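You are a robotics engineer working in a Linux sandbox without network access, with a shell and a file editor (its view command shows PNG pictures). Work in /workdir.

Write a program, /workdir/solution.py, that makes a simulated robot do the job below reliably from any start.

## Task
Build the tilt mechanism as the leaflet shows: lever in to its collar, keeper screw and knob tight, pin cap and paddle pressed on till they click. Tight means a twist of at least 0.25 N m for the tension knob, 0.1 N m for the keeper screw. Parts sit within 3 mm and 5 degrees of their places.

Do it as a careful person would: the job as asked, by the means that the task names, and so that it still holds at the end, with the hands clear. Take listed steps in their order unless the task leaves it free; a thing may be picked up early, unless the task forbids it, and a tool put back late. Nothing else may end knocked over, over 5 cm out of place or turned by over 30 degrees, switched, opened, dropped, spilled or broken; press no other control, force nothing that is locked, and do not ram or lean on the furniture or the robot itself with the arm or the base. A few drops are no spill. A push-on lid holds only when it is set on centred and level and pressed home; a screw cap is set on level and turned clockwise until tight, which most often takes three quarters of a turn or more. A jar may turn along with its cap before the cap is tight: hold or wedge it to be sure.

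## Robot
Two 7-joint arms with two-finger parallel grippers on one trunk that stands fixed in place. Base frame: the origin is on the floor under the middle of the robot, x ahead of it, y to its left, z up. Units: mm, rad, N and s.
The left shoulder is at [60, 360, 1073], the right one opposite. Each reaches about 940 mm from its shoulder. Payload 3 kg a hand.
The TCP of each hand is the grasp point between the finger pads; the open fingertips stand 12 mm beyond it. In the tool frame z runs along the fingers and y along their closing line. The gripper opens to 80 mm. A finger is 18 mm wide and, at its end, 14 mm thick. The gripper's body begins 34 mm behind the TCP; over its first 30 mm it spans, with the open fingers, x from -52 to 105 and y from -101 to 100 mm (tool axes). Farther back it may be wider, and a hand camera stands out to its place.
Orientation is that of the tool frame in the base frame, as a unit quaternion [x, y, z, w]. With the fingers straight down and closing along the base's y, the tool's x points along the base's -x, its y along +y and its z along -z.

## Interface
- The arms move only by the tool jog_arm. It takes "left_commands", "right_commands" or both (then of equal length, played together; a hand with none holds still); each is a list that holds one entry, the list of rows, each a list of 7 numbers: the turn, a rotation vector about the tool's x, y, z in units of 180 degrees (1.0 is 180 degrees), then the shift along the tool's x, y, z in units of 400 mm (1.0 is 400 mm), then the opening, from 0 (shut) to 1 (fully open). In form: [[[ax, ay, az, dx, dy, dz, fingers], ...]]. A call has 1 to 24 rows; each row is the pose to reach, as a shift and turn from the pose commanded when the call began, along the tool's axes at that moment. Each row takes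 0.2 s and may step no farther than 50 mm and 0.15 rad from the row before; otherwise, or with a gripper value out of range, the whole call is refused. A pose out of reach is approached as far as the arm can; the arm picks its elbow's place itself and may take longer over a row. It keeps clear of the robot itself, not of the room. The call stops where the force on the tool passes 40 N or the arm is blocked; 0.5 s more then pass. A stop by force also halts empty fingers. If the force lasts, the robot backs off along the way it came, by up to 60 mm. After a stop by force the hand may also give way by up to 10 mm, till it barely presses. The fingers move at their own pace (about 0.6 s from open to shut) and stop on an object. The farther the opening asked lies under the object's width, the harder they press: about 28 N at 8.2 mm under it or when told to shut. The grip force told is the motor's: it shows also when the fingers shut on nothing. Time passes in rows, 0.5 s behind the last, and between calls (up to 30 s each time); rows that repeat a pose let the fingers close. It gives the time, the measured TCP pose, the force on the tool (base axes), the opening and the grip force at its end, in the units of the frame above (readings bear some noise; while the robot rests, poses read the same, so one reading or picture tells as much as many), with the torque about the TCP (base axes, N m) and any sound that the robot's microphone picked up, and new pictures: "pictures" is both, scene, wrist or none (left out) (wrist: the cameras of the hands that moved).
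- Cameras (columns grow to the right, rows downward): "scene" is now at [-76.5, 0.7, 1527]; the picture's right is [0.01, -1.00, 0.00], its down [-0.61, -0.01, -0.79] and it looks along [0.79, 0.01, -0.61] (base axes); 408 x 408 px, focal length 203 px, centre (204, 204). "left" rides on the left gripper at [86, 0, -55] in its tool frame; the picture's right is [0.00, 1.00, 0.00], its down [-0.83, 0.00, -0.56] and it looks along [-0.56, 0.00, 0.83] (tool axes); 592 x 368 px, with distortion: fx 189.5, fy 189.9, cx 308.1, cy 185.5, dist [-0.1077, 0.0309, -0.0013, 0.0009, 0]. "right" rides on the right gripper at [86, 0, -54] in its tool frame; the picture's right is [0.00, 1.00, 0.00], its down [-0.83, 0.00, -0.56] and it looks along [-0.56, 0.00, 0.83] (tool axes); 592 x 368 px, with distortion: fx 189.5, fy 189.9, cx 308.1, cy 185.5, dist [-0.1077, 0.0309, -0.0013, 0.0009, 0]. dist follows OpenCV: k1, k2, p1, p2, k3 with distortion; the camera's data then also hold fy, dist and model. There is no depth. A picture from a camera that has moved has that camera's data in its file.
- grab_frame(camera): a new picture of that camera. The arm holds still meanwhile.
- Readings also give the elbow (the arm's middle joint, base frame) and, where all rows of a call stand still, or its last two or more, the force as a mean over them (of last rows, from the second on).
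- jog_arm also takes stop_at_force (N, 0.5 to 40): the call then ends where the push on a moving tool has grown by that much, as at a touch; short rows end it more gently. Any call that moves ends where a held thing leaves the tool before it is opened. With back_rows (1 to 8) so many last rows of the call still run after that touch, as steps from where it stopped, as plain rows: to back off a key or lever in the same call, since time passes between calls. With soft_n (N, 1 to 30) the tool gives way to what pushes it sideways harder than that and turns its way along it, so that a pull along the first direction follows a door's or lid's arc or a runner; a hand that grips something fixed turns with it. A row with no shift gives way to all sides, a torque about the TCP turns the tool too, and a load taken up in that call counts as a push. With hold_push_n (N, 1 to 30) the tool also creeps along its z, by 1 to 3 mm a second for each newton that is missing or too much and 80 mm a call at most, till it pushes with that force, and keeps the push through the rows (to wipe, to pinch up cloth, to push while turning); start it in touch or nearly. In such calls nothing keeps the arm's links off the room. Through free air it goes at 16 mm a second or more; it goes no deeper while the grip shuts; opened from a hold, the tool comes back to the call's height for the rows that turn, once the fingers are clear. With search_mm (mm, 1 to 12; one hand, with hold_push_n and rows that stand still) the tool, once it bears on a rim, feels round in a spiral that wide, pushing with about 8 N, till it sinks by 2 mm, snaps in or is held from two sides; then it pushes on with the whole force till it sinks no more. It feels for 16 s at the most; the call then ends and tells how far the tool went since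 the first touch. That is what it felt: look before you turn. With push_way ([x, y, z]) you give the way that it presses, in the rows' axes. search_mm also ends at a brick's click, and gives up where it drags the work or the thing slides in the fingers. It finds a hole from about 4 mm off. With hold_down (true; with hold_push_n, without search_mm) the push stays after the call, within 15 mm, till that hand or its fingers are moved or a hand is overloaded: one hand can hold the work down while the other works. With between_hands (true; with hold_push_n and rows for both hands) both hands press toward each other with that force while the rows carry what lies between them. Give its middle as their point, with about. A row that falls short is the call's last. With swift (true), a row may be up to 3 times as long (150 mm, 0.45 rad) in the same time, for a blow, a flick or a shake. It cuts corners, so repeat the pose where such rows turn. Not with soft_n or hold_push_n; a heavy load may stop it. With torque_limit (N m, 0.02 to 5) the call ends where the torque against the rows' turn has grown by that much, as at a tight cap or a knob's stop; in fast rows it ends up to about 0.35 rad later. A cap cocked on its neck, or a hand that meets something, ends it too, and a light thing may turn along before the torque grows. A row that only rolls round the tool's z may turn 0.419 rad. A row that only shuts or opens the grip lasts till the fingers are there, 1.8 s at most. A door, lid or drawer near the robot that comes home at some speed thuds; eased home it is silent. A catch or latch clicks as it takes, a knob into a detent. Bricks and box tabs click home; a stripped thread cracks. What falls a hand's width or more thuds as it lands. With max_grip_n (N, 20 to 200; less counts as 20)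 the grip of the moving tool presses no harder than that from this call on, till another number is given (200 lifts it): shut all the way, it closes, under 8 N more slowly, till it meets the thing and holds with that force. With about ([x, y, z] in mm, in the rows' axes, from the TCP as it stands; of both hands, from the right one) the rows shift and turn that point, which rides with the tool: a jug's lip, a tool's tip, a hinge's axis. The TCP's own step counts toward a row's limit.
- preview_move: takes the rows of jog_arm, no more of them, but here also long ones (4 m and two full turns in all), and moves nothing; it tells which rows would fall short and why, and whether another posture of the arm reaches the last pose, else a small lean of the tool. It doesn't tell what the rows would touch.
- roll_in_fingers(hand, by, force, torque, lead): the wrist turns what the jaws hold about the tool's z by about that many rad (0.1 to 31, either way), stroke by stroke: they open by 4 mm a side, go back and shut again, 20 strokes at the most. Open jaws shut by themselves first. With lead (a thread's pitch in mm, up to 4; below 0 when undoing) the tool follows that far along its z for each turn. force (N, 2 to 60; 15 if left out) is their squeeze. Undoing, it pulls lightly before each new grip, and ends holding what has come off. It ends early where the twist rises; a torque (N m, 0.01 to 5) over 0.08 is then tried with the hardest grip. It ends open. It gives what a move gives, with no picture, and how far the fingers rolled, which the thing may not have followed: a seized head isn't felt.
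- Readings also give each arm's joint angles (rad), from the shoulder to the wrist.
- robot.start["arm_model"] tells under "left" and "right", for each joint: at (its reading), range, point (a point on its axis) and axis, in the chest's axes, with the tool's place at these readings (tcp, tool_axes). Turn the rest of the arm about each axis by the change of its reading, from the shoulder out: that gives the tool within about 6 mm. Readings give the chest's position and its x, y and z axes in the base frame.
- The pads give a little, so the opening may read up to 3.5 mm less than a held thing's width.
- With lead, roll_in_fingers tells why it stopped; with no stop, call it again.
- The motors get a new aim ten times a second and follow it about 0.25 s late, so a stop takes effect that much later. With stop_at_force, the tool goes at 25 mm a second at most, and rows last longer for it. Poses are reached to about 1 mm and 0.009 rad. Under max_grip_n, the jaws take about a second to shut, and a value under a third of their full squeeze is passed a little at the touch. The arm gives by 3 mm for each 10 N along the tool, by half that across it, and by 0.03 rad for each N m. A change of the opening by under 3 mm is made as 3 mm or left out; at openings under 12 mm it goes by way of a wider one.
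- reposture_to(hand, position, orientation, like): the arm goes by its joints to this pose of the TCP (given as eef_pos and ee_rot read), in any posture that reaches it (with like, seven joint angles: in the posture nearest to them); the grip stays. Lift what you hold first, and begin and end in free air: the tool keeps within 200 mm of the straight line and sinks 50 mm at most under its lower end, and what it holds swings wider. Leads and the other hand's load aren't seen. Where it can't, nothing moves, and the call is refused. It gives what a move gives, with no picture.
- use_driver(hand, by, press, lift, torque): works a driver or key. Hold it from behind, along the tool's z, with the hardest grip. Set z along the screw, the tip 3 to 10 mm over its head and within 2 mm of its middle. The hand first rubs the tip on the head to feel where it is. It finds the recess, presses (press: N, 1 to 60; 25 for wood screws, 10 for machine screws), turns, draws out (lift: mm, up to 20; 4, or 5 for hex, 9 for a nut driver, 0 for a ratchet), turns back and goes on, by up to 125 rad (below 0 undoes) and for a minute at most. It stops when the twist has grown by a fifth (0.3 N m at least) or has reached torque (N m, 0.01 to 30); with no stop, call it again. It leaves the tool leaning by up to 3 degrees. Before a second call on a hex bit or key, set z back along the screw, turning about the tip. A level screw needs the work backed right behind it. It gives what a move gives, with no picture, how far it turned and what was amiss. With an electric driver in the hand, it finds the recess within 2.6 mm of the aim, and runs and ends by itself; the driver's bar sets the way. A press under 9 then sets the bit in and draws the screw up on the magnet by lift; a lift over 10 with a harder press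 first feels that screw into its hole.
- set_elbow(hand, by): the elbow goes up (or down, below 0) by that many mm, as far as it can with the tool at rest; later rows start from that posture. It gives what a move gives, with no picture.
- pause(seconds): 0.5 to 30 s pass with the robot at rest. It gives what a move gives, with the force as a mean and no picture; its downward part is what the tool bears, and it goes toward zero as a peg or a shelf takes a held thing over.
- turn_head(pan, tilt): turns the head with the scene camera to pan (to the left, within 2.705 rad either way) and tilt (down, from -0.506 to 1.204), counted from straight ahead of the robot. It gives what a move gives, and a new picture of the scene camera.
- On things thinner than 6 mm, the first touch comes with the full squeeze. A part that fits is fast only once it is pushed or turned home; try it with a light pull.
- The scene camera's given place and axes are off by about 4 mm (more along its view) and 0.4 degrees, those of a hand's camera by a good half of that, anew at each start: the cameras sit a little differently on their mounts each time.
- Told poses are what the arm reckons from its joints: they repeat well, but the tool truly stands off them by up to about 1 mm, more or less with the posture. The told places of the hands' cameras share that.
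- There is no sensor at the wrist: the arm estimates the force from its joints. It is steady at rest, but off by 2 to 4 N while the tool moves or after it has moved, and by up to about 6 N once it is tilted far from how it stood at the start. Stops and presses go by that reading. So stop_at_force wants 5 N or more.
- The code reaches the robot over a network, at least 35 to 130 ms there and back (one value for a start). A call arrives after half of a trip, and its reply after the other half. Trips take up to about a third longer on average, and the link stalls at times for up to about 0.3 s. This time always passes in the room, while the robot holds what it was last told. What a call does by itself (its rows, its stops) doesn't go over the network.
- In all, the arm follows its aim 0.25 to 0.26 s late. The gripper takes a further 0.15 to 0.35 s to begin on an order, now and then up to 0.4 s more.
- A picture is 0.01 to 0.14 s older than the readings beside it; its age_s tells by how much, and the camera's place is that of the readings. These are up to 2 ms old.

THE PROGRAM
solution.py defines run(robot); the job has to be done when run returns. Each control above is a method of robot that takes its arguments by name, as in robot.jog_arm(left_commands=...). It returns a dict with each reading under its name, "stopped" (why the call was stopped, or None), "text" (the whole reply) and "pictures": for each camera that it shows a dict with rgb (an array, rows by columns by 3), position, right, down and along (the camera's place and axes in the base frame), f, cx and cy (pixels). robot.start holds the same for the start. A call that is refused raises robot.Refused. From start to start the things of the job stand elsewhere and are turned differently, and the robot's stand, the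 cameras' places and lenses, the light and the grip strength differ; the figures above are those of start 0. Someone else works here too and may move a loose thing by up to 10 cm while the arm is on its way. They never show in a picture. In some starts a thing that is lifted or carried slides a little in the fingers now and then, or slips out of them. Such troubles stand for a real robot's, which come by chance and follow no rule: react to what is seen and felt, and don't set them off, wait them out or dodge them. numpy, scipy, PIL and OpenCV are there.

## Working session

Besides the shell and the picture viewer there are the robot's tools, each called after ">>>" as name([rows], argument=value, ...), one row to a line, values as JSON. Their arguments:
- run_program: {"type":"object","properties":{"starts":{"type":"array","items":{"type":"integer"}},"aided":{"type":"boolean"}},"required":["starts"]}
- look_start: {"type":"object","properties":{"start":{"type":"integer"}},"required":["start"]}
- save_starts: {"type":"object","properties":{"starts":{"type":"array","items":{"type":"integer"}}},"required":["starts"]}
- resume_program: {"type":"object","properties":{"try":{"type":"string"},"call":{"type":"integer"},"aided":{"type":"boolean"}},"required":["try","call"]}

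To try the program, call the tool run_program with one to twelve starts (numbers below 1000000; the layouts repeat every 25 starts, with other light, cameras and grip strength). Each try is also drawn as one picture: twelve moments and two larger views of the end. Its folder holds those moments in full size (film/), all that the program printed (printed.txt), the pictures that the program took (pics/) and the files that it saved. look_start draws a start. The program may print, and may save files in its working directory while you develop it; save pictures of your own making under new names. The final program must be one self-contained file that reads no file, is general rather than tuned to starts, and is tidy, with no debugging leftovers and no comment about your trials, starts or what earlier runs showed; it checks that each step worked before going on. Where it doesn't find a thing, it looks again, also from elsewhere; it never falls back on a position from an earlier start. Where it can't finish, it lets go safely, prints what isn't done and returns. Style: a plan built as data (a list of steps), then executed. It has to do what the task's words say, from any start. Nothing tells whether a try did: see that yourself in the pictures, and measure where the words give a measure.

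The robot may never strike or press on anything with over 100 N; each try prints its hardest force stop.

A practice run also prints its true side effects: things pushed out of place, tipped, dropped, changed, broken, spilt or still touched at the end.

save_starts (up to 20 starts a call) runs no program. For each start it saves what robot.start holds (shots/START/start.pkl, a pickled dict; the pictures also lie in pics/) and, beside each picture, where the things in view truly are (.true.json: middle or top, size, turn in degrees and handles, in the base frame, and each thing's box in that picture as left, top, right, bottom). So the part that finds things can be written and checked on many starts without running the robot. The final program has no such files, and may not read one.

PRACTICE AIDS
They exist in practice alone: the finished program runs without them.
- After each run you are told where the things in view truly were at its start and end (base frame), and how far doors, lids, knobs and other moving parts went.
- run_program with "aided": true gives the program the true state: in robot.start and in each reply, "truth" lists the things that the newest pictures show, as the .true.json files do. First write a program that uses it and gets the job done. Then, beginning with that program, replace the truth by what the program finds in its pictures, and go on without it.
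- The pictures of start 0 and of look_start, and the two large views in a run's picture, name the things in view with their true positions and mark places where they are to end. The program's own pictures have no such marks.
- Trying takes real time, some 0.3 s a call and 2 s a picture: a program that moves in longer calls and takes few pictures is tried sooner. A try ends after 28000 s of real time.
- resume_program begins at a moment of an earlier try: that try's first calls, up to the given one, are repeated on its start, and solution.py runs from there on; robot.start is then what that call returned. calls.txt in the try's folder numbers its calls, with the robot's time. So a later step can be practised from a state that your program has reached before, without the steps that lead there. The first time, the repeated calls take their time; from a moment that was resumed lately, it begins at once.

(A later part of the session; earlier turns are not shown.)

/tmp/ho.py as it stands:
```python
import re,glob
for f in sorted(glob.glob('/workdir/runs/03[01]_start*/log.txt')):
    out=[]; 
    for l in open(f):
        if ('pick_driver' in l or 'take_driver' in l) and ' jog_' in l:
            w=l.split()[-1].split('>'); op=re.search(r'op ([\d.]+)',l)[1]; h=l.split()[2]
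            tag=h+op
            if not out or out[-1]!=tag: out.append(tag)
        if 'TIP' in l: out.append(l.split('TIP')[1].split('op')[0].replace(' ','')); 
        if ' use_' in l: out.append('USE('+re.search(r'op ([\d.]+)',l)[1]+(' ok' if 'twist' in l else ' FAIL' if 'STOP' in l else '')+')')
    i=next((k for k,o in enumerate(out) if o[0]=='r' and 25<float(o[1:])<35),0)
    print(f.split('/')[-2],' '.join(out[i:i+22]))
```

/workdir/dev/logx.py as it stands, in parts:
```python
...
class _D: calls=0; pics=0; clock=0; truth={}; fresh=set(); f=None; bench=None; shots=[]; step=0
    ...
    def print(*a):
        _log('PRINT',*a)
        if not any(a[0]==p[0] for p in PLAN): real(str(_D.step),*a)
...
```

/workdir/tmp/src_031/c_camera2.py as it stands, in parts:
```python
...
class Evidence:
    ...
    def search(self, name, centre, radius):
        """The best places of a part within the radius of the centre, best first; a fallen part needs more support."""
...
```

```bash
cd /workdir; cat src/c_camera.py; cat dev/logx.py; cat dev/build.sh; cat /tmp/p1.py
```

```text
# ---------------------------------------------------------------- pictures and edge fitting

def camera_pose(picture):
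    return rigid(np.column_stack([picture["right"], picture["down"], picture["along"]]), picture["position"])


class Shot:
    """One picture of a hand's camera, with where it was taken from."""

    def __init__(self, picture, hand):
        self.rgb = np.asarray(picture["rgb"], np.float32)
        self.smooth = cv2.GaussianBlur(self.rgb, (0, 0), 0.6)
        self.focal = np.array([picture["f"], picture["fy"]])
        self.centre = np.array([picture["cx"], picture["cy"]])
        self.dist = np.array(picture["dist"], float)
        self.told, self.hand, self.tool, self.opening = camera_pose(picture), hand, hand.pose, hand.opening
        self.blockers = [(hand.shape(), hand.pose)]

    @property
    def camera(self):
        return self.told @ twist(self.hand.mount)

    @cached_property
    def tone(self):
        return cv2.GaussianBlur(np.log(self.rgb.mean(2) + 15), (0, 0), 1)

    @cached_property
    def grain(self):
        """The cosine and sine of twice the direction of the short edges, fading where they are faint."""
        x, y = (cv2.Sobel(np.log(self.smooth + 15), -1, *order, scale=1 / 8) for order in ((1, 0), (0, 1)))
        grain = np.dstack([(y * y - x * x).mean(2), -2 * (x * y).mean(2)]) / ((x * x + y * y).mean(2, keepdims=True) + 0.03 ** 2)
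        half = np.arctan2(grain[..., 1], grain[..., 0]) / 2
        pixels, along = np.indices(half.shape[::-1]).T, np.dstack([np.cos(half), np.sin(half)])
        goes_on = np.min([(self.sample(grain, pixels + k * along) * unit(grain)).sum(2) for k in (-15, 15)], 0)
        return np.float32(grain * ramp(goes_on, 0.3, 0.1)[..., None])

    def _distort(self, x, y):
        k1, k2, p1, p2, k3 = self.dist
        r2 = np.minimum(x * x + y * y, 5)
        k = 1 + r2 * (k1 + r2 * (k2 + r2 * k3))
        return np.stack([x * k + 2 * p1 * x * y + p2 * (r2 + 2 * x * x), y * k + p1 * (r2 + 2 * y * y) + 2 * p2 * x * y], -1)

    def project(self, points):
        c = apply(inv(self.camera), points)
        depth = np.maximum(c[..., 2], 1e-3)
        return self._distort(c[..., 0] / depth, c[..., 1] / depth) * self.focal + self.centre

    def rays(self, pixels):
        goal = (np.asarray(pixels, float) - self.centre) / self.focal
        xy = goal.copy()
        for _ in range(12):
            xy += goal - self._distort(xy[..., 0], xy[..., 1])
        return unit(np.concatenate([xy, np.ones_like(xy[..., :1])], -1) @ self.camera[:3, :3].T)

    def sees(self, points, blockers=(), margin=1.2):
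        """Which points lie inside the picture and behind none of the blockers."""
        u, v = self.project(points).T
        seen = (u > 4) & (v > 4) & (u < self.rgb.shape[1] - 5) & (v < self.rgb.shape[0] - 5)
        eye = self.camera[:3, 3]
        for shape, pose in [*self.blockers, *blockers]:
            if seen.any():
                back = inv(pose)
                solids = shape if shape is not self.blockers[0][0] else shape.front
                seen[seen] = ~solids.hides(apply(back, points[seen]), apply(back, eye), margin)
        return seen

    def sample(self, image, pixels, method=cv2.INTER_LINEAR):
        grid = np.asarray(pixels, np.float32).reshape(-1, 2)
        rows = -(-len(grid) // 4096)
        padded = np.resize(grid, (rows, min(len(grid), 4096), 2))
        values = cv2.remap(image, padded[..., 0], padded[..., 1], method, borderMode=cv2.BORDER_REPLICATE)
        return values.reshape(-1, *image.shape[2:])[:len(grid)].reshape(*np.shape(pixels)[:-1], *image.shape[2:])

    def outline(self, shape, pose, blockers=(), everything=False):
        """The model's visible edge points, their pixels and the edges' normals in the picture."""
        points, tangents = shape.edges(apply(inv(pose), self.camera[:3, 3]))
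        points, tangents = apply(pose, points), tangents @ pose[:3, :3].T
        if not everything:
            seen = self.sees(points, blockers)
            points, tangents = points[seen], tangents[seen]
        pixels = self.project(points)
        along = unit(self.project(points + 0.1 * tangents) - pixels)
        return points, pixels, along[:, ::-1] * (-1, 1)

    def along_edges(self, shape, pose, moves):
        """How many of the model's edge points have an edge of their direction, for each move in the picture."""
        eye = apply(inv(pose), self.camera[:3, 3])
        points, tangents = shape.edges(eye)
        pixels = self.project(apply(pose, points))
        x, y = unit(self.project(apply(pose, points + 0.1 * tangents)) - pixels).T
        wanted = np.c_[x * x - y * y, 2 * x * y] * norm(np.cross(tangents, unit(eye)))[:, None]
        return (self.sample(self.grain, pixels + moves) * wanted).sum((-1, -2))

    def match(self, shape, pose, reach, blockers=(), everything=False):
        """Looks across each model edge for the picture's edge.

        Returns the points, the pixels that each moves across its edge per mm, the edge's offset and its weight.
        """
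        points, pixels, normals = self.outline(shape, pose, blockers, everything)
        if not len(points):
            return points, points, np.zeros(0), np.zeros(0)
        steps = np.arange(-reach - 1, reach + 1.01, 0.5)
        across = pixels[:, None] + normals[:, None] * steps[:, None]
        along = (normals[:, ::-1] * (1, -1))[:, None]
        profile = sum(self.sample(self.smooth, across + k * along, cv2.INTER_CUBIC) for k in (-1, 0, 1)) / 3
        slope, steps = norm(profile[:, 2:] - profile[:, :-2]), steps[1:-1]
        middle = slope[:, 1:-1]
        peaks = (middle > slope[:, :-2]) & (middle >= slope[:, 2:])
        merit = peaks * np.sqrt(middle) * np.exp(-0.85 * (steps[1:-1] / reach) ** 2)
        i, j = np.arange(len(points)), merit.argmax(1) + 1
        a, b, c = slope[i, j - 1], slope[i, j], slope[i, j + 1]
        offsets = steps[j] + np.clip(0.25 * (a - c) / np.minimum(a - 2 * b + c, -1e-6), -0.5, 0.5)
        gains = np.stack([((self.project(points + 0.1 * axis) - pixels) * normals).sum(1) * 10 for axis in np.eye(3)], 1)
        return points, gains, offsets, np.clip((b - 5) / 20, 0, 1) * peaks.any(1)


def leverage(points, gains, axes):
    """Pixels per mm of shift and per degree of turn about the axes of a pose."""
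    turning = np.cross(points - axes[:3, 3], gains) * np.pi / 180
    return np.hstack([gains @ axes[:3, :3], turning @ axes[:3, :3]])


def robust_step(jacobian, offsets, weights, slack, so_far, reach):
    """A least-squares step that disregards outliers and is drawn back by the slack."""
    prior, step = 1 / np.maximum(np.asarray(slack, float), 1e-4) ** 2, np.zeros(len(slack))
    for width in (0.6, 0.4, 0.3, 0.25, 0.25):
        w = weights / (1 + ((offsets - jacobian @ step) / (max(reach, 1.6) * width)) ** 2) ** 2
        step = np.linalg.solve(jacobian.T @ (jacobian * w[:, None]) + np.diag(prior), jacobian.T @ (w * offsets) - prior * so_far)
    return step


@dataclass
class Fit:
    pose: np.ndarray
    support: float  # the share of the visible edge that the pictures confirm
    count: int


def fit(shape, pose, shots, slack, reaches=(4, 3, 2, 1.5), blockers=(), axes=None):
    """Moves a model onto its edges in the shots. slack: how far it may shift along and turn about the axes."""
    axes = shift(apply(pose, shape.corners.mean(0))) if axes is None else axes
    delta, now = np.zeros(6), pose
    for reach in reaches:
        points, gains, offsets, weights = map(np.concatenate, zip(*(s.match(shape, now, reach, blockers) for s in shots)))
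        jacobian = leverage(points, gains, axes @ shift(delta[:3]))
        step = robust_step(jacobian, offsets, weights, slack, delta, reach)
        delta = delta + step
        now = axes @ twist(delta) @ inv(axes) @ pose
    support = (weights * np.exp(-((offsets - jacobian @ step) / 0.7) ** 2)).sum() / max(len(weights), 1)
    return Fit(rigid(now[:3, :3], now[:3, 3]), support, len(weights))


def find_pads(hand, shots):
    """A first value of how the camera sits on its mount, from where the dark pads show."""
    grid = np.arange(-5, 5.1, 0.5)
    trials = np.array([(x, y, z) for z in np.arange(-4.5, 4.6, 1.5) for x in grid for y in grid])
    merit = np.zeros(len(trials))
    hand.mount = np.zeros(6)
    for shot in shots:
        points, pixels, normals = shot.outline(pad_marks(shot.opening), shot.tool, everything=True)
        middles = np.outer(np.sign(apply(inv(shot.tool), points)[:, 1]), (0, shot.opening / 2 + 4, 0)) + Z
        normals = normals * np.sign(((pixels - shot.project(apply(shot.tool, middles))) * normals).sum(1))[:, None]
        moved = shot.project(points - (trials @ shot.camera[:3, :3].T)[:, None])
        merit += np.tanh(2 * (shot.sample(shot.tone, moved + normals) - shot.sample(shot.tone, moved - normals))).mean(1)
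    hand.mount[:3] = trials[merit.argmax()]


def calibrate(hand, shots, plate=None):
    """Refines the camera's mount from the pads and, if given, from the plate, whose refined pose is returned."""
    slack, delta = np.array([2, 2, 2, 0.25, 0.25, 0.25, 5, 5, 5, 0.05, 0.05, 2]), np.zeros(6)
    for reach in (2.5, 2, 1.5, 1.5):
        blocks = []
        for shot in shots:
            points, gains, offsets, weights = shot.match(pad_marks(shot.opening), shot.tool, reach, everything=True)
            blocks.append((np.c_[-leverage(points, gains, shot.camera), 0 * gains, 0 * gains], offsets, weights * 8 / len(shots)))
            if plate is not None:
                now = plate @ twist(delta)
                points, gains, offsets, weights = shot.match(SHAPES["plate"], now, reach)
                blocks.append((np.c_[-leverage(points, gains, shot.camera), leverage(points, gains, now)], offsets, weights * 0.3))
        step = robust_step(*map(np.concatenate, zip(*blocks)), slack, np.r_[hand.mount, delta], reach)
        hand.mount, delta = hand.mount + step[:6], delta + step[6:]
    return None if plate is None else plate @ twist(delta)


# ================================================================ DEV LOGGER (not part of the final program)
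import pickle, os, json, time, traceback, sys
_NAMES={'mechanism plate':'plate','rubber stop':'stop','rocker housing':'housing','pivot pin':'pin','tension spring':'spring','spring sleeve':'sleeve','spring washer':'washer','height lever':'lever','lever keeper':'keeper','short gas lift':'gas lift','pin cap':'cap','tension knob':'knob','height paddle':'paddle','cross screwdriver':'screwdriver','keeper screw':'screw'}
class _D: calls=0; pics=0; clock=0; truth={}; fresh=set(); f=None; bench=None; shots=[]; step=0
def _log(*a):
    if _D.f is None: _D.f=open('log.txt','a',buffering=1)
    _D.f.write('%4d %6.1f '%(_D.calls,_D.clock)+' '.join(str(x) for x in a)+'\n')
def _r(v,n=1): return np.round(np.asarray(v,float),n).tolist()
def _where(): return '>'.join(f.name for f in traceback.extract_stack()[:-2] if not f.name.startswith(('_','<')) and f.name not in('run','attempt','call','rows','line','main','wrapper'))[-70:]
def _err(name,pose):
    t=_D.truth.get(name)
    if t is None: return 'notruth'
    e=apply(pose,SHAPES[name].middle)-np.array(t['centre'])
    s='err%s'%_r(e)
    if name in('plate','housing','keeper'): s+=' dyaw %.1f'%((heading(pose)-t['yaw']-(-90 if name=='keeper' else 90)+180)%360-180)
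    return s+(' tilt %.0f'%t.get('tilt',0))+('' if name in _D.fresh else ' STALE')
def _rel(name):
    t,p=_D.truth.get(name),_D.truth.get('plate')
    if not t or not p: return ''
    P=shift(p['centre'][0],p['centre'][1],749)@turn(Z,p['yaw']+90)
    return 'true-in-plate %s want %s'%(_r(apply(inv(P),t['centre'])),_r(apply(SEATS[name],SHAPES[name].middle)) if name in SEATS else '')
_call=Hand.call
def _call2(self,control,**a):
    try: reply=_call(self,control,**a)
    finally: _D.calls+=1
    _D.clock=reply.get('clock',0)
    opts={k:(len(v[0]) if k.endswith('commands') else v) for k,v in a.items()}
    extra=[l for l in reply['text'].splitlines() if l.startswith('heard')] if control=='jog_arm' else [l for l in reply['text'].splitlines() if not l.startswith(('left_','right_','chest','head ','clock'))]
    _log(self.name[0],control[:4],str(opts).replace('_commands','').replace("'",'').replace('stop_at_force','saf'),'p',_r(self.pose[:3,3]),'z',_r(self.pose[:3,2],2),'F',_r(self.force),'op %.1f'%self.opening,
         'q',_r(self.joints,1),'STOP:'+str(reply['stopped']) if reply['stopped'] else '',extra or '',_where())
    return reply
Hand.call=_call2
_track=Hand.track
def _track2(self,poses,stopped):
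    _track(self,poses,stopped)
    if apart(poses[0],poses[-1])>.01:
        with open('track.txt','a') as f: f.write(json.dumps([_D.calls,self.name,bool(stopped),self.held,_r((poses[-1]-poses[-2])[:3,3],2),_r((self.pose-poses[-1])[:3,3],2),_r(rotvec(self.pose@inv(poses[-1])),2),_r(self.force),_r(self.doubt,2),round(apart(poses[0],poses[-1]),1)])+'\n')
Hand.track=_track2
def _look(self):
    reply=self.robot.grab_frame(camera=self.name); _D.calls+=1; _D.pics+=1; _D.clock=reply.get('clock',_D.clock)
    _D.fresh=set()
    for x in reply.get('truth') or []:
        n=_NAMES.get(x['name'],x['name']); _D.truth[n]=x; _D.fresh.add(n)
    pic=reply['pictures'][self.name]; self.pose=camera_pose(pic)@inv(self.lens); shot=Shot(pic,self); shot.no=_D.calls; B=_D.bench
    os.makedirs('shots',exist_ok=True)
    pickle.dump(dict(pic={**pic,'rgb':cv2.imencode('.png',np.asarray(pic['rgb'],np.uint8))[1]},hand=self.name,truth=dict(_D.truth),fresh=_D.fresh,state=_state(B)),open('shots/%04d.pkl'%_D.calls,'wb'))
    _log(self.name[0],'LOOK',_where())
    return shot
Hand.look=_look
def _state(B):
    return dict(poses=dict(B.poses),mounted=dict(B.mounted),missing=dict(B.missing),watcher=B.watcher and B.watcher.name,driver_home=B.driver_home,screw_tight=B.screw_tight,calls=_D.calls,step=_D.step,truth=dict(_D.truth),
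        hands=[dict(mount=h.mount,wood=h.wood,held=h.held,grip=h.grip and dict(vars(h.grip)),sounds=list(h.sounds),barred=list(h.barred),aim=h.aim,asked=h.asked,doubt=h.doubt.copy(),move=h.move and (dict(vars(h.move.grip)),h.move.source),lens=h.lens,pose=h.pose,joints=h.joints,opening=h.opening) for h in B.hands])
_fit=fit
def fit(shape,pose,shots,slack,*a,**k):
    f=_fit(shape,pose,shots,slack,*a,**k); who=sys._getframe(1).f_code.co_name
    if who not in('examine','<listcomp>','find_board'):
        n=next(n for n,s in SHAPES.items() if s is shape)
        _log('  FIT',who,n,'shots',[getattr(s,'no',0) for s in shots],'sup %.2f n %d'%(f.support,f.count),'moved',_r(apply(f.pose,shape.middle)-apply(pose,shape.middle)),'turned',_r(rotvec(f.pose@inv(pose))),_err(n,f.pose))
    return f
_exam=Evidence.examine
def _exam2(self,name,pose):
    f=_exam(self,name,pose)
    if sys._getframe(1).f_code.co_name=='confirm': _log('  EXAM',name,'sup %.2f n %d'%(f.support,f.count),_err(name,f.pose))
    return f
Evidence.examine=_exam2
_search=Evidence.search
def _search2(self,name,*a,**k):
    t=time.process_time(); fits=_search(self,name,*a,**k)
    _log('  SEARCH',name,' | '.join('%.2f %s'%(f.support,_err(name,f.pose)) for f in distinct(name,fits)[:3]),'cpu %.1f'%(time.process_time()-t))
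    return fits
Evidence.search=_search2
_confirm=confirm
def confirm(B,name,pose):
    ok=_confirm(B,name,pose); _log('  CONFIRM',name,ok,_err(name,B.poses[name]) if ok else '', 'z',_r(B.poses[name][:3,2],2) if ok else ''); return ok
_pick=pick
def pick(B,m):
    _log('  PICK',m.name,m.hand.name,'grip',PARTS[m.name].grips.index(m.grip),'cost %.1f'%m.cost,'to',_r(m.target.pose[:3,3])); return _pick(B,m)
_seat=check_seat
def check_seat(B,h,name):
    try: return _seat(B,h,name)
    finally: _log('  SEAT',name,name in B.mounted,_rel(name))
_insert=insert
def insert(B,h,spin):
    name=h.held
    try: return _insert(B,h,spin)
    finally: _log('  INSERTED',name,name in B.mounted,'in seat frame',_r((inv(B.seat(name))@h.pose@inv(h.grip.pose))[:3,3]))
_seated=seated
def seated(B,name,shots):
    p=_seated(B,name,shots); _log('  SEATED',name,p is not None,[s.no for s in shots],_rel(name)); return p
_ftip=find_tip
def find_tip(shot,length):
    t=_ftip(shot,length); _log('  TIP',None if t is None else _r(t),'op %.1f'%shot.opening); return t
_load=check_load
def check_load(B,h,shot):
    before=B.pose(h.held); _load(B,h,shot); _log('  LOAD',h.held,'moved',_r((B.pose(h.held)-before)[:3,3]),_err(h.held,B.pose(h.held)))
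_cal=calibrate
def calibrate(h,*a):
    p=_cal(h,*a); _log('  MOUNT',h.name,_r(h.mount,2),'' if p is None else _err('plate',p)); return p
_tinit=Trouble.__init__
def _tinit2(self,*a): _tinit(self,*a); _log('TROUBLE',*a,_where())
Trouble.__init__=_tinit2
_carry=attempt
def attempt(B,action,*a):
    _D.bench=B; k=next((i for i,p in enumerate(PLAN) if p[1] is action and p[2:]==a),-1)
    _log('==== STEP',k,action.__name__,*(a if k>=0 else ()),'cpu %.0f'%time.process_time())
    if k>=0:
        _D.step=k
        if not os.path.exists('state%02d.pkl'%k): pickle.dump(_state(B),open('state%02d.pkl'%k,'wb'))
    if _D.step>_CFG.get('until',99): raise SystemExit
    return _carry(B,action,*a)
_CFG=json.load(open('/workdir/tmp/cfg.json')) if os.path.exists('/workdir/tmp/cfg.json') else {}
_binit=Bench.__init__
def _binit2(B,robot):
    if 'state' in _CFG:
        first=pickle.load(open(_CFG['start'],'rb'))
        for k in('arm_model','pictures'): robot.start[k]=first[k]
    else: pickle.dump({k:robot.start[k] for k in robot.start},open('start.pkl','wb'))
    _binit(B,robot); _D.bench=B
    for x in robot.start.get('truth') or []: _D.truth[_NAMES.get(x['name'],x['name'])]=x
    if 'state' in _CFG:
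        s=pickle.load(open(_CFG['state'],'rb')); _D.calls=s['calls']; _D.truth=s['truth']
        B.poses,B.mounted,B.missing,B.driver_home=s["poses"],s["mounted"],s.get("missing",{}),s["driver_home"]; B.screw_tight=s.get("screw_tight",False); B.watcher=s['watcher'] and getattr(B,s['watcher'])
        for h,d in zip(B.hands,s['hands']):
            for k in('mount','wood','held','sounds','barred','aim','asked','lens','doubt'): setattr(h,k,d[k])
            h.move=d['move'] and Move(0,h,h.held,Grip(**d['move'][0]),d['move'][1],None)
            h.grip=d['grip'] and Grip(**d['grip'])
Bench.__init__=_binit2
_run=run
def run(robot):
    global print
    real=print
    def print(*a):
        _log('PRINT',*a)
        if not any(a[0]==p[0] for p in PLAN): real(str(_D.step),*a)
    if 'state' in _CFG:
        k=pickle.load(open(_CFG['state'],'rb'))['step']
        PLAN[:k]=[('skip',lambda b:None)]*k
    try: _run(robot)
    except SystemExit: real('until')
    except Exception:
        _log('CRASH',traceback.format_exc()); real('CRASH',traceback.format_exc()[-400:])
    _log('END cpu %.0f'%time.process_time())
#!/bin/sh
# build.sh [extra files]: concatenates src/*.py and the extras into solution.py
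cd /workdir; cat src/*.py "$@" > solution.py; python3 -m py_compile solution.py
import re
def sub(f,a,b,n=1):
    p='/workdir/src/'+f; s=open(p).read()
    assert s.count(a)>=1,(f,a)
    assert n==0 or s.count(a)==n,(f,a,s.count(a))
    open(p,'w').write(s.replace(a,b))
```

```bash
cd /workdir; cat /tmp/q3.py; for s in 0 1 4 6 8 10; do echo "== $s"; python3 /tmp/q3.py 031_start$s 2>&1 | tail -22 | cut -c1-200; done
```

```text
import re,glob,sys
for f in sorted(glob.glob('/workdir/runs/%s_start*/log.txt'%sys.argv[1])):
    q={'l':None,'r':None}; out={'l':[],'r':[]}; flips=[]
    for l in open(f):
        m=re.search(r' ([lr]) (jog_|roll|use_|repo).* q \[(.*?)\]',l)
        if m:
            n=[float(x) for x in m[3].split(',')]
            if q[m[1]] and abs(q[m[1]][2])<1.5<=abs(n[2]): flips.append((l.split()[0],m[1],q[m[1]],n,l.split()[-1][-50:]))
            q[m[1]]=n
        if '==== STEP' in l and q['l'] and q['r']:
            for h in 'lr': out[h].append(q[h][2])
    print(f.split('/')[-2],'L',' '.join('%.1f'%x for x in out['l'][:20]).replace('0.','.'),'| R',' '.join('%.1f'%x for x in out['r'][:20]).replace('0.','.'))
    for x in flips[:2]: print('    ',x)
== 0
== 1
== 4
== 6
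== 8
== 10
```

```bash
cd /workdir; python3 /tmp/ho.py 2>&1 | cut -c1-220 | tail -40
```

```text
030_start0 r32.5 l45.8 l29.0 r45.5 l29.0 USE(29.0) USE(29.0) USE(29.0 ok)
030_start1 r33.0 l46.1 l30.8 r46.1 l30.8 USE(29.2) USE(29.1) USE(28.9 FAIL) l28.9 l0.0 l80.1
030_start10 r32.8 l46.1 l28.9 r45.7 l28.9 USE(28.9 FAIL) l28.9 USE(28.7) USE(28.7) USE(28.7 ok)
030_start11 r32.3 l45.9 l28.9 r46.2 l28.9 USE(28.9) USE(28.9) USE(28.9 ok)
030_start2 r33.1 l46.1 l30.7 r46.1 l30.7 USE(29.0 FAIL) l29.0 USE(29.0 FAIL) l29.0 USE(29.0 FAIL) l29.0 USE(29.0 FAIL) l29.0 USE(29.0 FAIL)
030_start3 r32.8 l45.7 l28.8 r45.7 l28.8 USE(28.8 ok) l28.8
030_start4 
030_start5 r32.2 l45.9 l29.1 r46.2 l29.1 USE(28.8) USE(28.8 FAIL) l28.8 USE(28.8 FAIL) l28.8 USE(29.1 FAIL) l29.1 USE(29.1 FAIL) l29.1 USE(29.1 FAIL)
030_start6 r33.4 l45.8 l30.7 r46.3 l30.7 USE(29.5 FAIL) l29.3 USE(29.0 FAIL) l29.0 USE(29.0 FAIL) l29.0 USE(29.0 FAIL) l29.0 USE(29.0 FAIL)
030_start7 r32.5 r32.0 l46.0 l29.1 r46.0 l29.1 USE(29.1) USE(29.1) USE(29.1) USE(29.1 ok)
030_start8 r33.0 l45.5 l30.7 r46.2 l30.7 l30.4 USE(29.0 FAIL) l29.0 USE(29.0 FAIL) l29.0 USE(29.0 FAIL) l29.0 USE(29.0 FAIL) l29.0 USE(29.0 FAIL)
030_start9 r32.9 l46.0 l31.0 r45.9 l30.9 USE(29.1) USE(29.1 FAIL) l29.1 USE(29.0) USE(29.0) USE(29.0 ok)
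031_start0 r32.9 l45.8 l29.0 r45.8 l29.0 [-0.5,6.5,179.3] l29.0 [3.0,5.0,179.2] l29.0 [4.8,5.0,179.3] l29.0 [1.2,5.0,179.3] USE(29.0) USE(29.0) USE(29.0) USE(29.0 ok)
031_start1 r33.2 l46.1 l30.6 r46.2 l30.4 [-1.8,5.5,178.5] l30.4 l29.8 l29.2 [3.0,7.2,178.6] l29.2 l29.1 [6.2,7.2,178.5] l29.1 l28.9 [3.8,5.5,179.0] USE(28.9) USE(28.9) USE(28.9 ok)
031_start10 
031_start11 
031_start2 r33.1 l46.1 l30.7 r46.1 l30.7 [-1.8,6.8,178.6] l30.7 l29.0 [5.2,-0.8,178.7] l29.0 [13.2,0.5,178.0] l29.0 None l29.0 None l29.0 None l29.0 [-9.2,-4.0,177.0] l29.0 [-19.5,13.2,173.6] l29.0
031_start3 
031_start4 
031_start5 r32.8 l45.9 l29.1 r45.6 l29.1 [-4.8,13.0,180.6] l29.1 l28.8 [10.5,0.2,179.5] l28.8 [8.0,-2.0,179.2] l28.8 l29.1 None l29.1 None l29.1 None l29.1 None l29.1 None
031_start6 r33.1 l46.1 l30.7 r46.3 l30.7 [-2.2,6.2,180.3] l30.7 l29.8 l29.3 [13.2,5.5,179.2] l29.3 l29.0 [7.2,-0.8,179.2] l29.0 l29.3 l29.0 [7.5,-0.5,178.7] USE(29.0) USE(29.0) USE(29.0 ok)
031_start7 r32.5 l46.0 l29.1 r46.3 l29.1 [-4.5,4.8,176.9] l29.1 [14.0,-0.5,176.0] l29.1 [11.8,0.0,176.2] l29.1 [7.2,-0.2,176.4] USE(28.9) USE(28.9) USE(28.9) USE(28.9 ok)
031_start8 
031_start9 r33.0 r32.9 l46.0 l30.8 r45.9 l30.7 [-2.2,5.8,176.0] l30.7 l29.1 [-2.8,1.5,175.4] l29.1 l29.0 [6.8,2.5,175.3] l29.0 [9.8,1.5,175.1] USE(29.0) USE(28.9) USE(28.9) USE(28.9 ok)
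```

```bash
cd /workdir; python3 /tmp/q3.py 031 2>&1 | cut -c1-260; python3 - <<'E'
import re,glob,collections
# max |q3| by function context
d=collections.defaultdict(list)
for f in sorted(glob.glob('/workdir/runs/031_start*/log.txt')):
    step=None; mx={}
    for l in open(f):
        m=re.search(r'==== STEP (\d+)',l)
        if m: step=int(m[1])
        m=re.search(r' ([lr]) (jog_|roll|use_|repo).* q \[(.*?)\]',l)
        if m:
            q=[float(x) for x in m[3].split(',')]
            mx[step,m[1]]=max(mx.get((step,m[1]),0),abs(q[2]))
    for k,v in mx.items(): d[k].append(v)
for k in sorted(d): print(k,' '.join('%.1f'%v for v in d[k]))
E
```

```text
031_start0 L .1 .3 .6 .2 .1 .2 -.1 .2 -.1 -.0 .3 .0 .0 .0 .5 .4 .4 .4 | R .0 .0 .5 .5 .5 .5 .6 .4 .4 .4 .4 .6 .7 .8 2.3 .7 .5 .8
     ('420', 'r', [-0.8, 1.1, 1.4, 2.1, -0.3, 0.5, -1.1], [-0.9, 1.1, 1.5, 2.1, -0.3, 0.5, -1.1], 'drive_screw>take_driver>hand_over>let_go>feel')
031_start1 L .0 .2 .6 .3 -.1 -.2 .1 .1 -.0 -.0 .1 -.0 .4 .1 .1 .1 .3 .3 .2 .2 | R -.1 -.1 -.2 -.2 -.2 -.2 -.2 -.2 .4 .2 .2 .2 .2 .4 .5 .6 2.3 .7 .3 .7
     ('467', 'r', [-0.8, 1.1, 1.4, 2.1, -0.3, 0.5, -1.1], [-0.9, 1.1, 1.5, 2.1, -0.3, 0.5, -1.1], 'drive_screw>take_driver>hand_over>let_go>feel')
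031_start10 L .0 .5 .1 .5 .3 .3 .1 .4 .1 .2 .3 .0 .0 .0 .0 .0 .0 .0 .0 .0 | R .0 .1 .6 .6 .6 .6 .6 .5 .5 .5 .5 .7 1.0 1.0 .9 .9 .6 -1.1 .3 .1
031_start11 L .0 .4 .8 .7 .7 2.2 2.2 2.1 2.1 2.1 2.1 2.1 2.1 2.1 | R .0 .1 .6 .1 .1 -.1 -.1 -.3 -.3 -.5 -.5 -.7 -.7 -.7
     ('242', 'l', [-0.0, 1.3, 0.9, 1.1, -0.8, 0.8, -0.3], [-2.2, 0.7, 2.2, 2.5, -0.6, 1.1, 0.3], 'mount>bring>fetch>locate>view>park>travel>follow')
     ('306', 'l', [-0.1, 1.3, 1.0, 1.1, -0.9, 0.8, -0.3], [-2.2, 0.7, 2.1, 2.5, -0.7, 1.2, 0.4], 'mount>bring>fetch>locate>view>park>travel>follow')
031_start2 L .1 .3 .6 .3 .2 .2 -.0 .3 -.1 -.0 .4 .1 .1 .1 -.1 -.1 -.0 -.1 -.0 -.1 | R -.1 -.1 .5 .5 .5 .5 .4 .1 .1 .1 .1 .2 .5 .4 2.3 2.4 2.4 2.4 2.4 2.4
     ('389', 'r', [-0.9, 0.8, 1.4, 2.1, 0.1, 0.5, -1.4], [-1.0, 0.8, 1.5, 2.1, 0.1, 0.6, -1.4], 'drive_screw>take_driver>hand_over')
031_start3 L .0 .3 -.1 .4 -.1 -.1 .2 .2 .5 .5 .8 .8 2.2 2.2 2.2 | R -.0 -.0 .4 .4 .4 .4 .0 .0 -.1 -.1 -.3 -.3 -.4 -.4 -.4
     ('325', 'l', [-0.6, 1.1, 0.8, 1.1, -0.7, 1.2, -0.2], [-2.3, 0.6, 2.2, 2.5, -0.6, 1.1, 0.3], 'mount>bring>fetch>locate>view>park>travel>follow')
031_start4 L .0 .1 .1 .4 .8 .1 .1 .4 .3 -.0 -.0 .2 .1 .3 .1 .1 .4 .1 .1 .1 | R -.0 -.0 -.0 -.0 .6 .6 .6 .6 .6 .6 .6 .6 .7 .8 .8 .8 .8 2.1 2.2 1.8
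     ('359', 'r', [-0.9, -0.5, 0.8, 2.5, 0.4, 1.0, -0.5], [-2.0, -1.1, 2.3, 0.9, 0.7, 1.3, 0.5], 'mount>bring>sight_plate>views>view>travel>follow')
031_start5 L .0 .5 .2 .6 .5 .4 .2 .5 .2 .3 .3 .0 .0 .0 -.0 -.2 -.0 -.2 -.0 -.2 | R -.0 -.0 .4 .4 .4 .4 .7 .5 .5 .5 .5 .7 .8 .5 2.3 2.4 2.4 2.4 2.4 2.4
     ('465', 'r', [-0.9, 0.8, 1.4, 2.1, 0.2, 0.5, -1.4], [-1.0, 0.8, 1.5, 2.1, 0.2, 0.6, -1.4], 'drive_screw>take_driver>hand_over')
031_start6 L .0 .3 -.1 .2 .1 .1 -.1 -.1 .1 -.0 .4 .1 .1 .1 .6 .4 .4 .4 | R -.0 -.0 .4 .4 .4 .4 .6 .4 .4 .4 .4 .6 .7 -.9 -.4 -.7 -.8 -.6
031_start7 L .0 .3 .6 .2 .1 .1 -.1 .2 -.1 -.0 .3 .0 .0 .0 .0 .0 .5 .4 .4 .4 | R .0 .0 .5 .5 .5 .5 .7 .7 .7 .7 .7 .8 .8 .9 .1 .7 2.3 .6 .7 .7
     ('473', 'r', [-0.8, 1.0, 1.4, 2.1, -0.2, 0.4, -1.2], [-0.9, 1.0, 1.5, 2.1, -0.2, 0.5, -1.2], 'drive_screw>take_driver>hand_over>let_go>feel')
031_start8 L .1 .5 .5 .3 .7 .3 .2 .2 .0 .3 -.1 -.0 .4 .1 .1 .1 .1 .1 .1 .1 | R -.0 -.0 -.0 -.0 .6 .6 .6 .6 .8 .7 .7 .7 .7 2.1 2.3 2.3 2.3 2.3 2.3 2.2
     ('349', 'r', [-0.9, -0.5, 0.7, 2.5, 0.4, 1.0, -0.5], [-2.0, -1.1, 2.4, 1.0, 0.7, 1.3, 0.5], 'mount>bring>sight_plate>views>view>travel>follow')
031_start9 L .0 .3 .6 .2 .1 .2 -.1 .2 .6 .6 .3 -.1 -.1 .0 .4 .1 .1 .1 .3 .3 | R -.1 -.1 .3 .3 .3 .3 .7 .5 .5 .5 .5 .5 .5 .5 .5 .7 .8 1.5 2.1 1.0
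     ('437', 'r', [-0.3, 1.4, 1.4, 1.6, -1.6, 1.4, 0.3], [-0.2, 1.5, 1.5, 1.4, -1.4, 1.5, 0.5], 'unt>check_seat>check_seat>views>view>travel>follow')
     ('454', 'r', [-0.4, 1.5, 1.1, 1.1, -1.0, 0.9, -1.1], [-0.8, 1.4, 1.5, 2.0, -0.8, 0.6, -0.8], 'drive_screw>take_driver>hand_over>travel>follow')
(0, 'l') 0.2 0.1 0.1 0.1 0.2 0.1 0.2 0.1 0.1 0.1 0.2 0.1
(0, 'r') 0.2 0.1 0.2 0.2 0.1 0.2 0.2 0.2 0.1 0.2 0.1 0.1
(1, 'l') 0.3 0.2 0.6 0.6 0.3 0.6 0.5 0.7 0.4 0.3 0.5 0.4
(1, 'r') 0.3 0.3
(2, 'l') 0.6 0.6 0.7 0.8 0.6 0.5 0.8 0.7 0.5 0.6 0.7 0.6
(2, 'r') 0.6 0.5 0.7 0.7 0.7 0.6 0.8 0.6 0.6 0.7 0.8 0.5
(3, 'l') 0.3 0.4 0.5 2.2 0.4 0.4 0.5 0.6 0.5 0.3 0.4 0.5
(3, 'r') 0.7
(4, 'l') 0.5 0.3 0.6 0.2 2.2 0.3 0.7 0.3 0.3 0.3 0.3
(4, 'r') 0.5
(5, 'l') 0.2 0.1 0.5 0.3 0.4 0.6 0.3 0.3 0.3 0.3
(6, 'l') 0.1 0.1 0.3 0.2 0.3 0.4 0.1 0.1 0.2 0.1
(6, 'r') 1.0 1.0 1.1 1.1 1.1 1.0 1.0 1.1 1.1 1.0
(7, 'l') 0.2 0.2 0.5 0.4 0.5 0.7 0.2 0.3 0.3 0.2
(7, 'r') 0.4 0.2 0.5 0.1 0.8 0.7 0.4 0.7 0.7 0.7
(8, 'l') 0.6 0.6 0.7 0.7 0.7 0.8 0.4 0.6 0.7 0.6
(9, 'l') 0.3 0.3 0.4 0.3 0.2 0.4 0.3 0.3 0.1 0.4
(10, 'l') 0.6 0.7 0.6 0.6 0.6 0.6 0.6 0.6 0.7 0.6
(11, 'l') 0.0 0.1 0.0 0.1 0.1 0.0 0.1 0.0 0.1 0.1
(11, 'r') 0.7 0.6 0.9 0.5 2.7 0.8 0.8 1.1 2.7 0.8
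(12, 'r') 0.9 0.7 1.0 0.6 2.4 1.0 0.8 0.8 2.5 0.9
(13, 'r') 0.8 0.6 1.1 0.6 2.3 1.0 1.4 0.7 2.4 1.5
(14, 'l') 0.8 0.5 0.3 0.2 0.7 0.8 0.8
(14, 'r') 2.3 2.3 2.5 2.5 1.0 2.3 2.1
(15, 'l') 0.6 0.5 0.5 0.4 0.6 0.6 0.5
(15, 'r') 1.5 1.5 0.8 1.0 0.9 1.5 1.6
(16, 'l') 0.5 0.3 0.5 0.5 0.5
(16, 'r') 1.2 1.2 1.1 1.2 1.1
(17, 'r') 0.8 0.7 1.1 0.9 1.2
(18, 'l') 0.2
(18, 'r') 0.8 0.5 0.3 0.8 0.4 1.2 0.1 0.9 0.9 2.1 2.0
```

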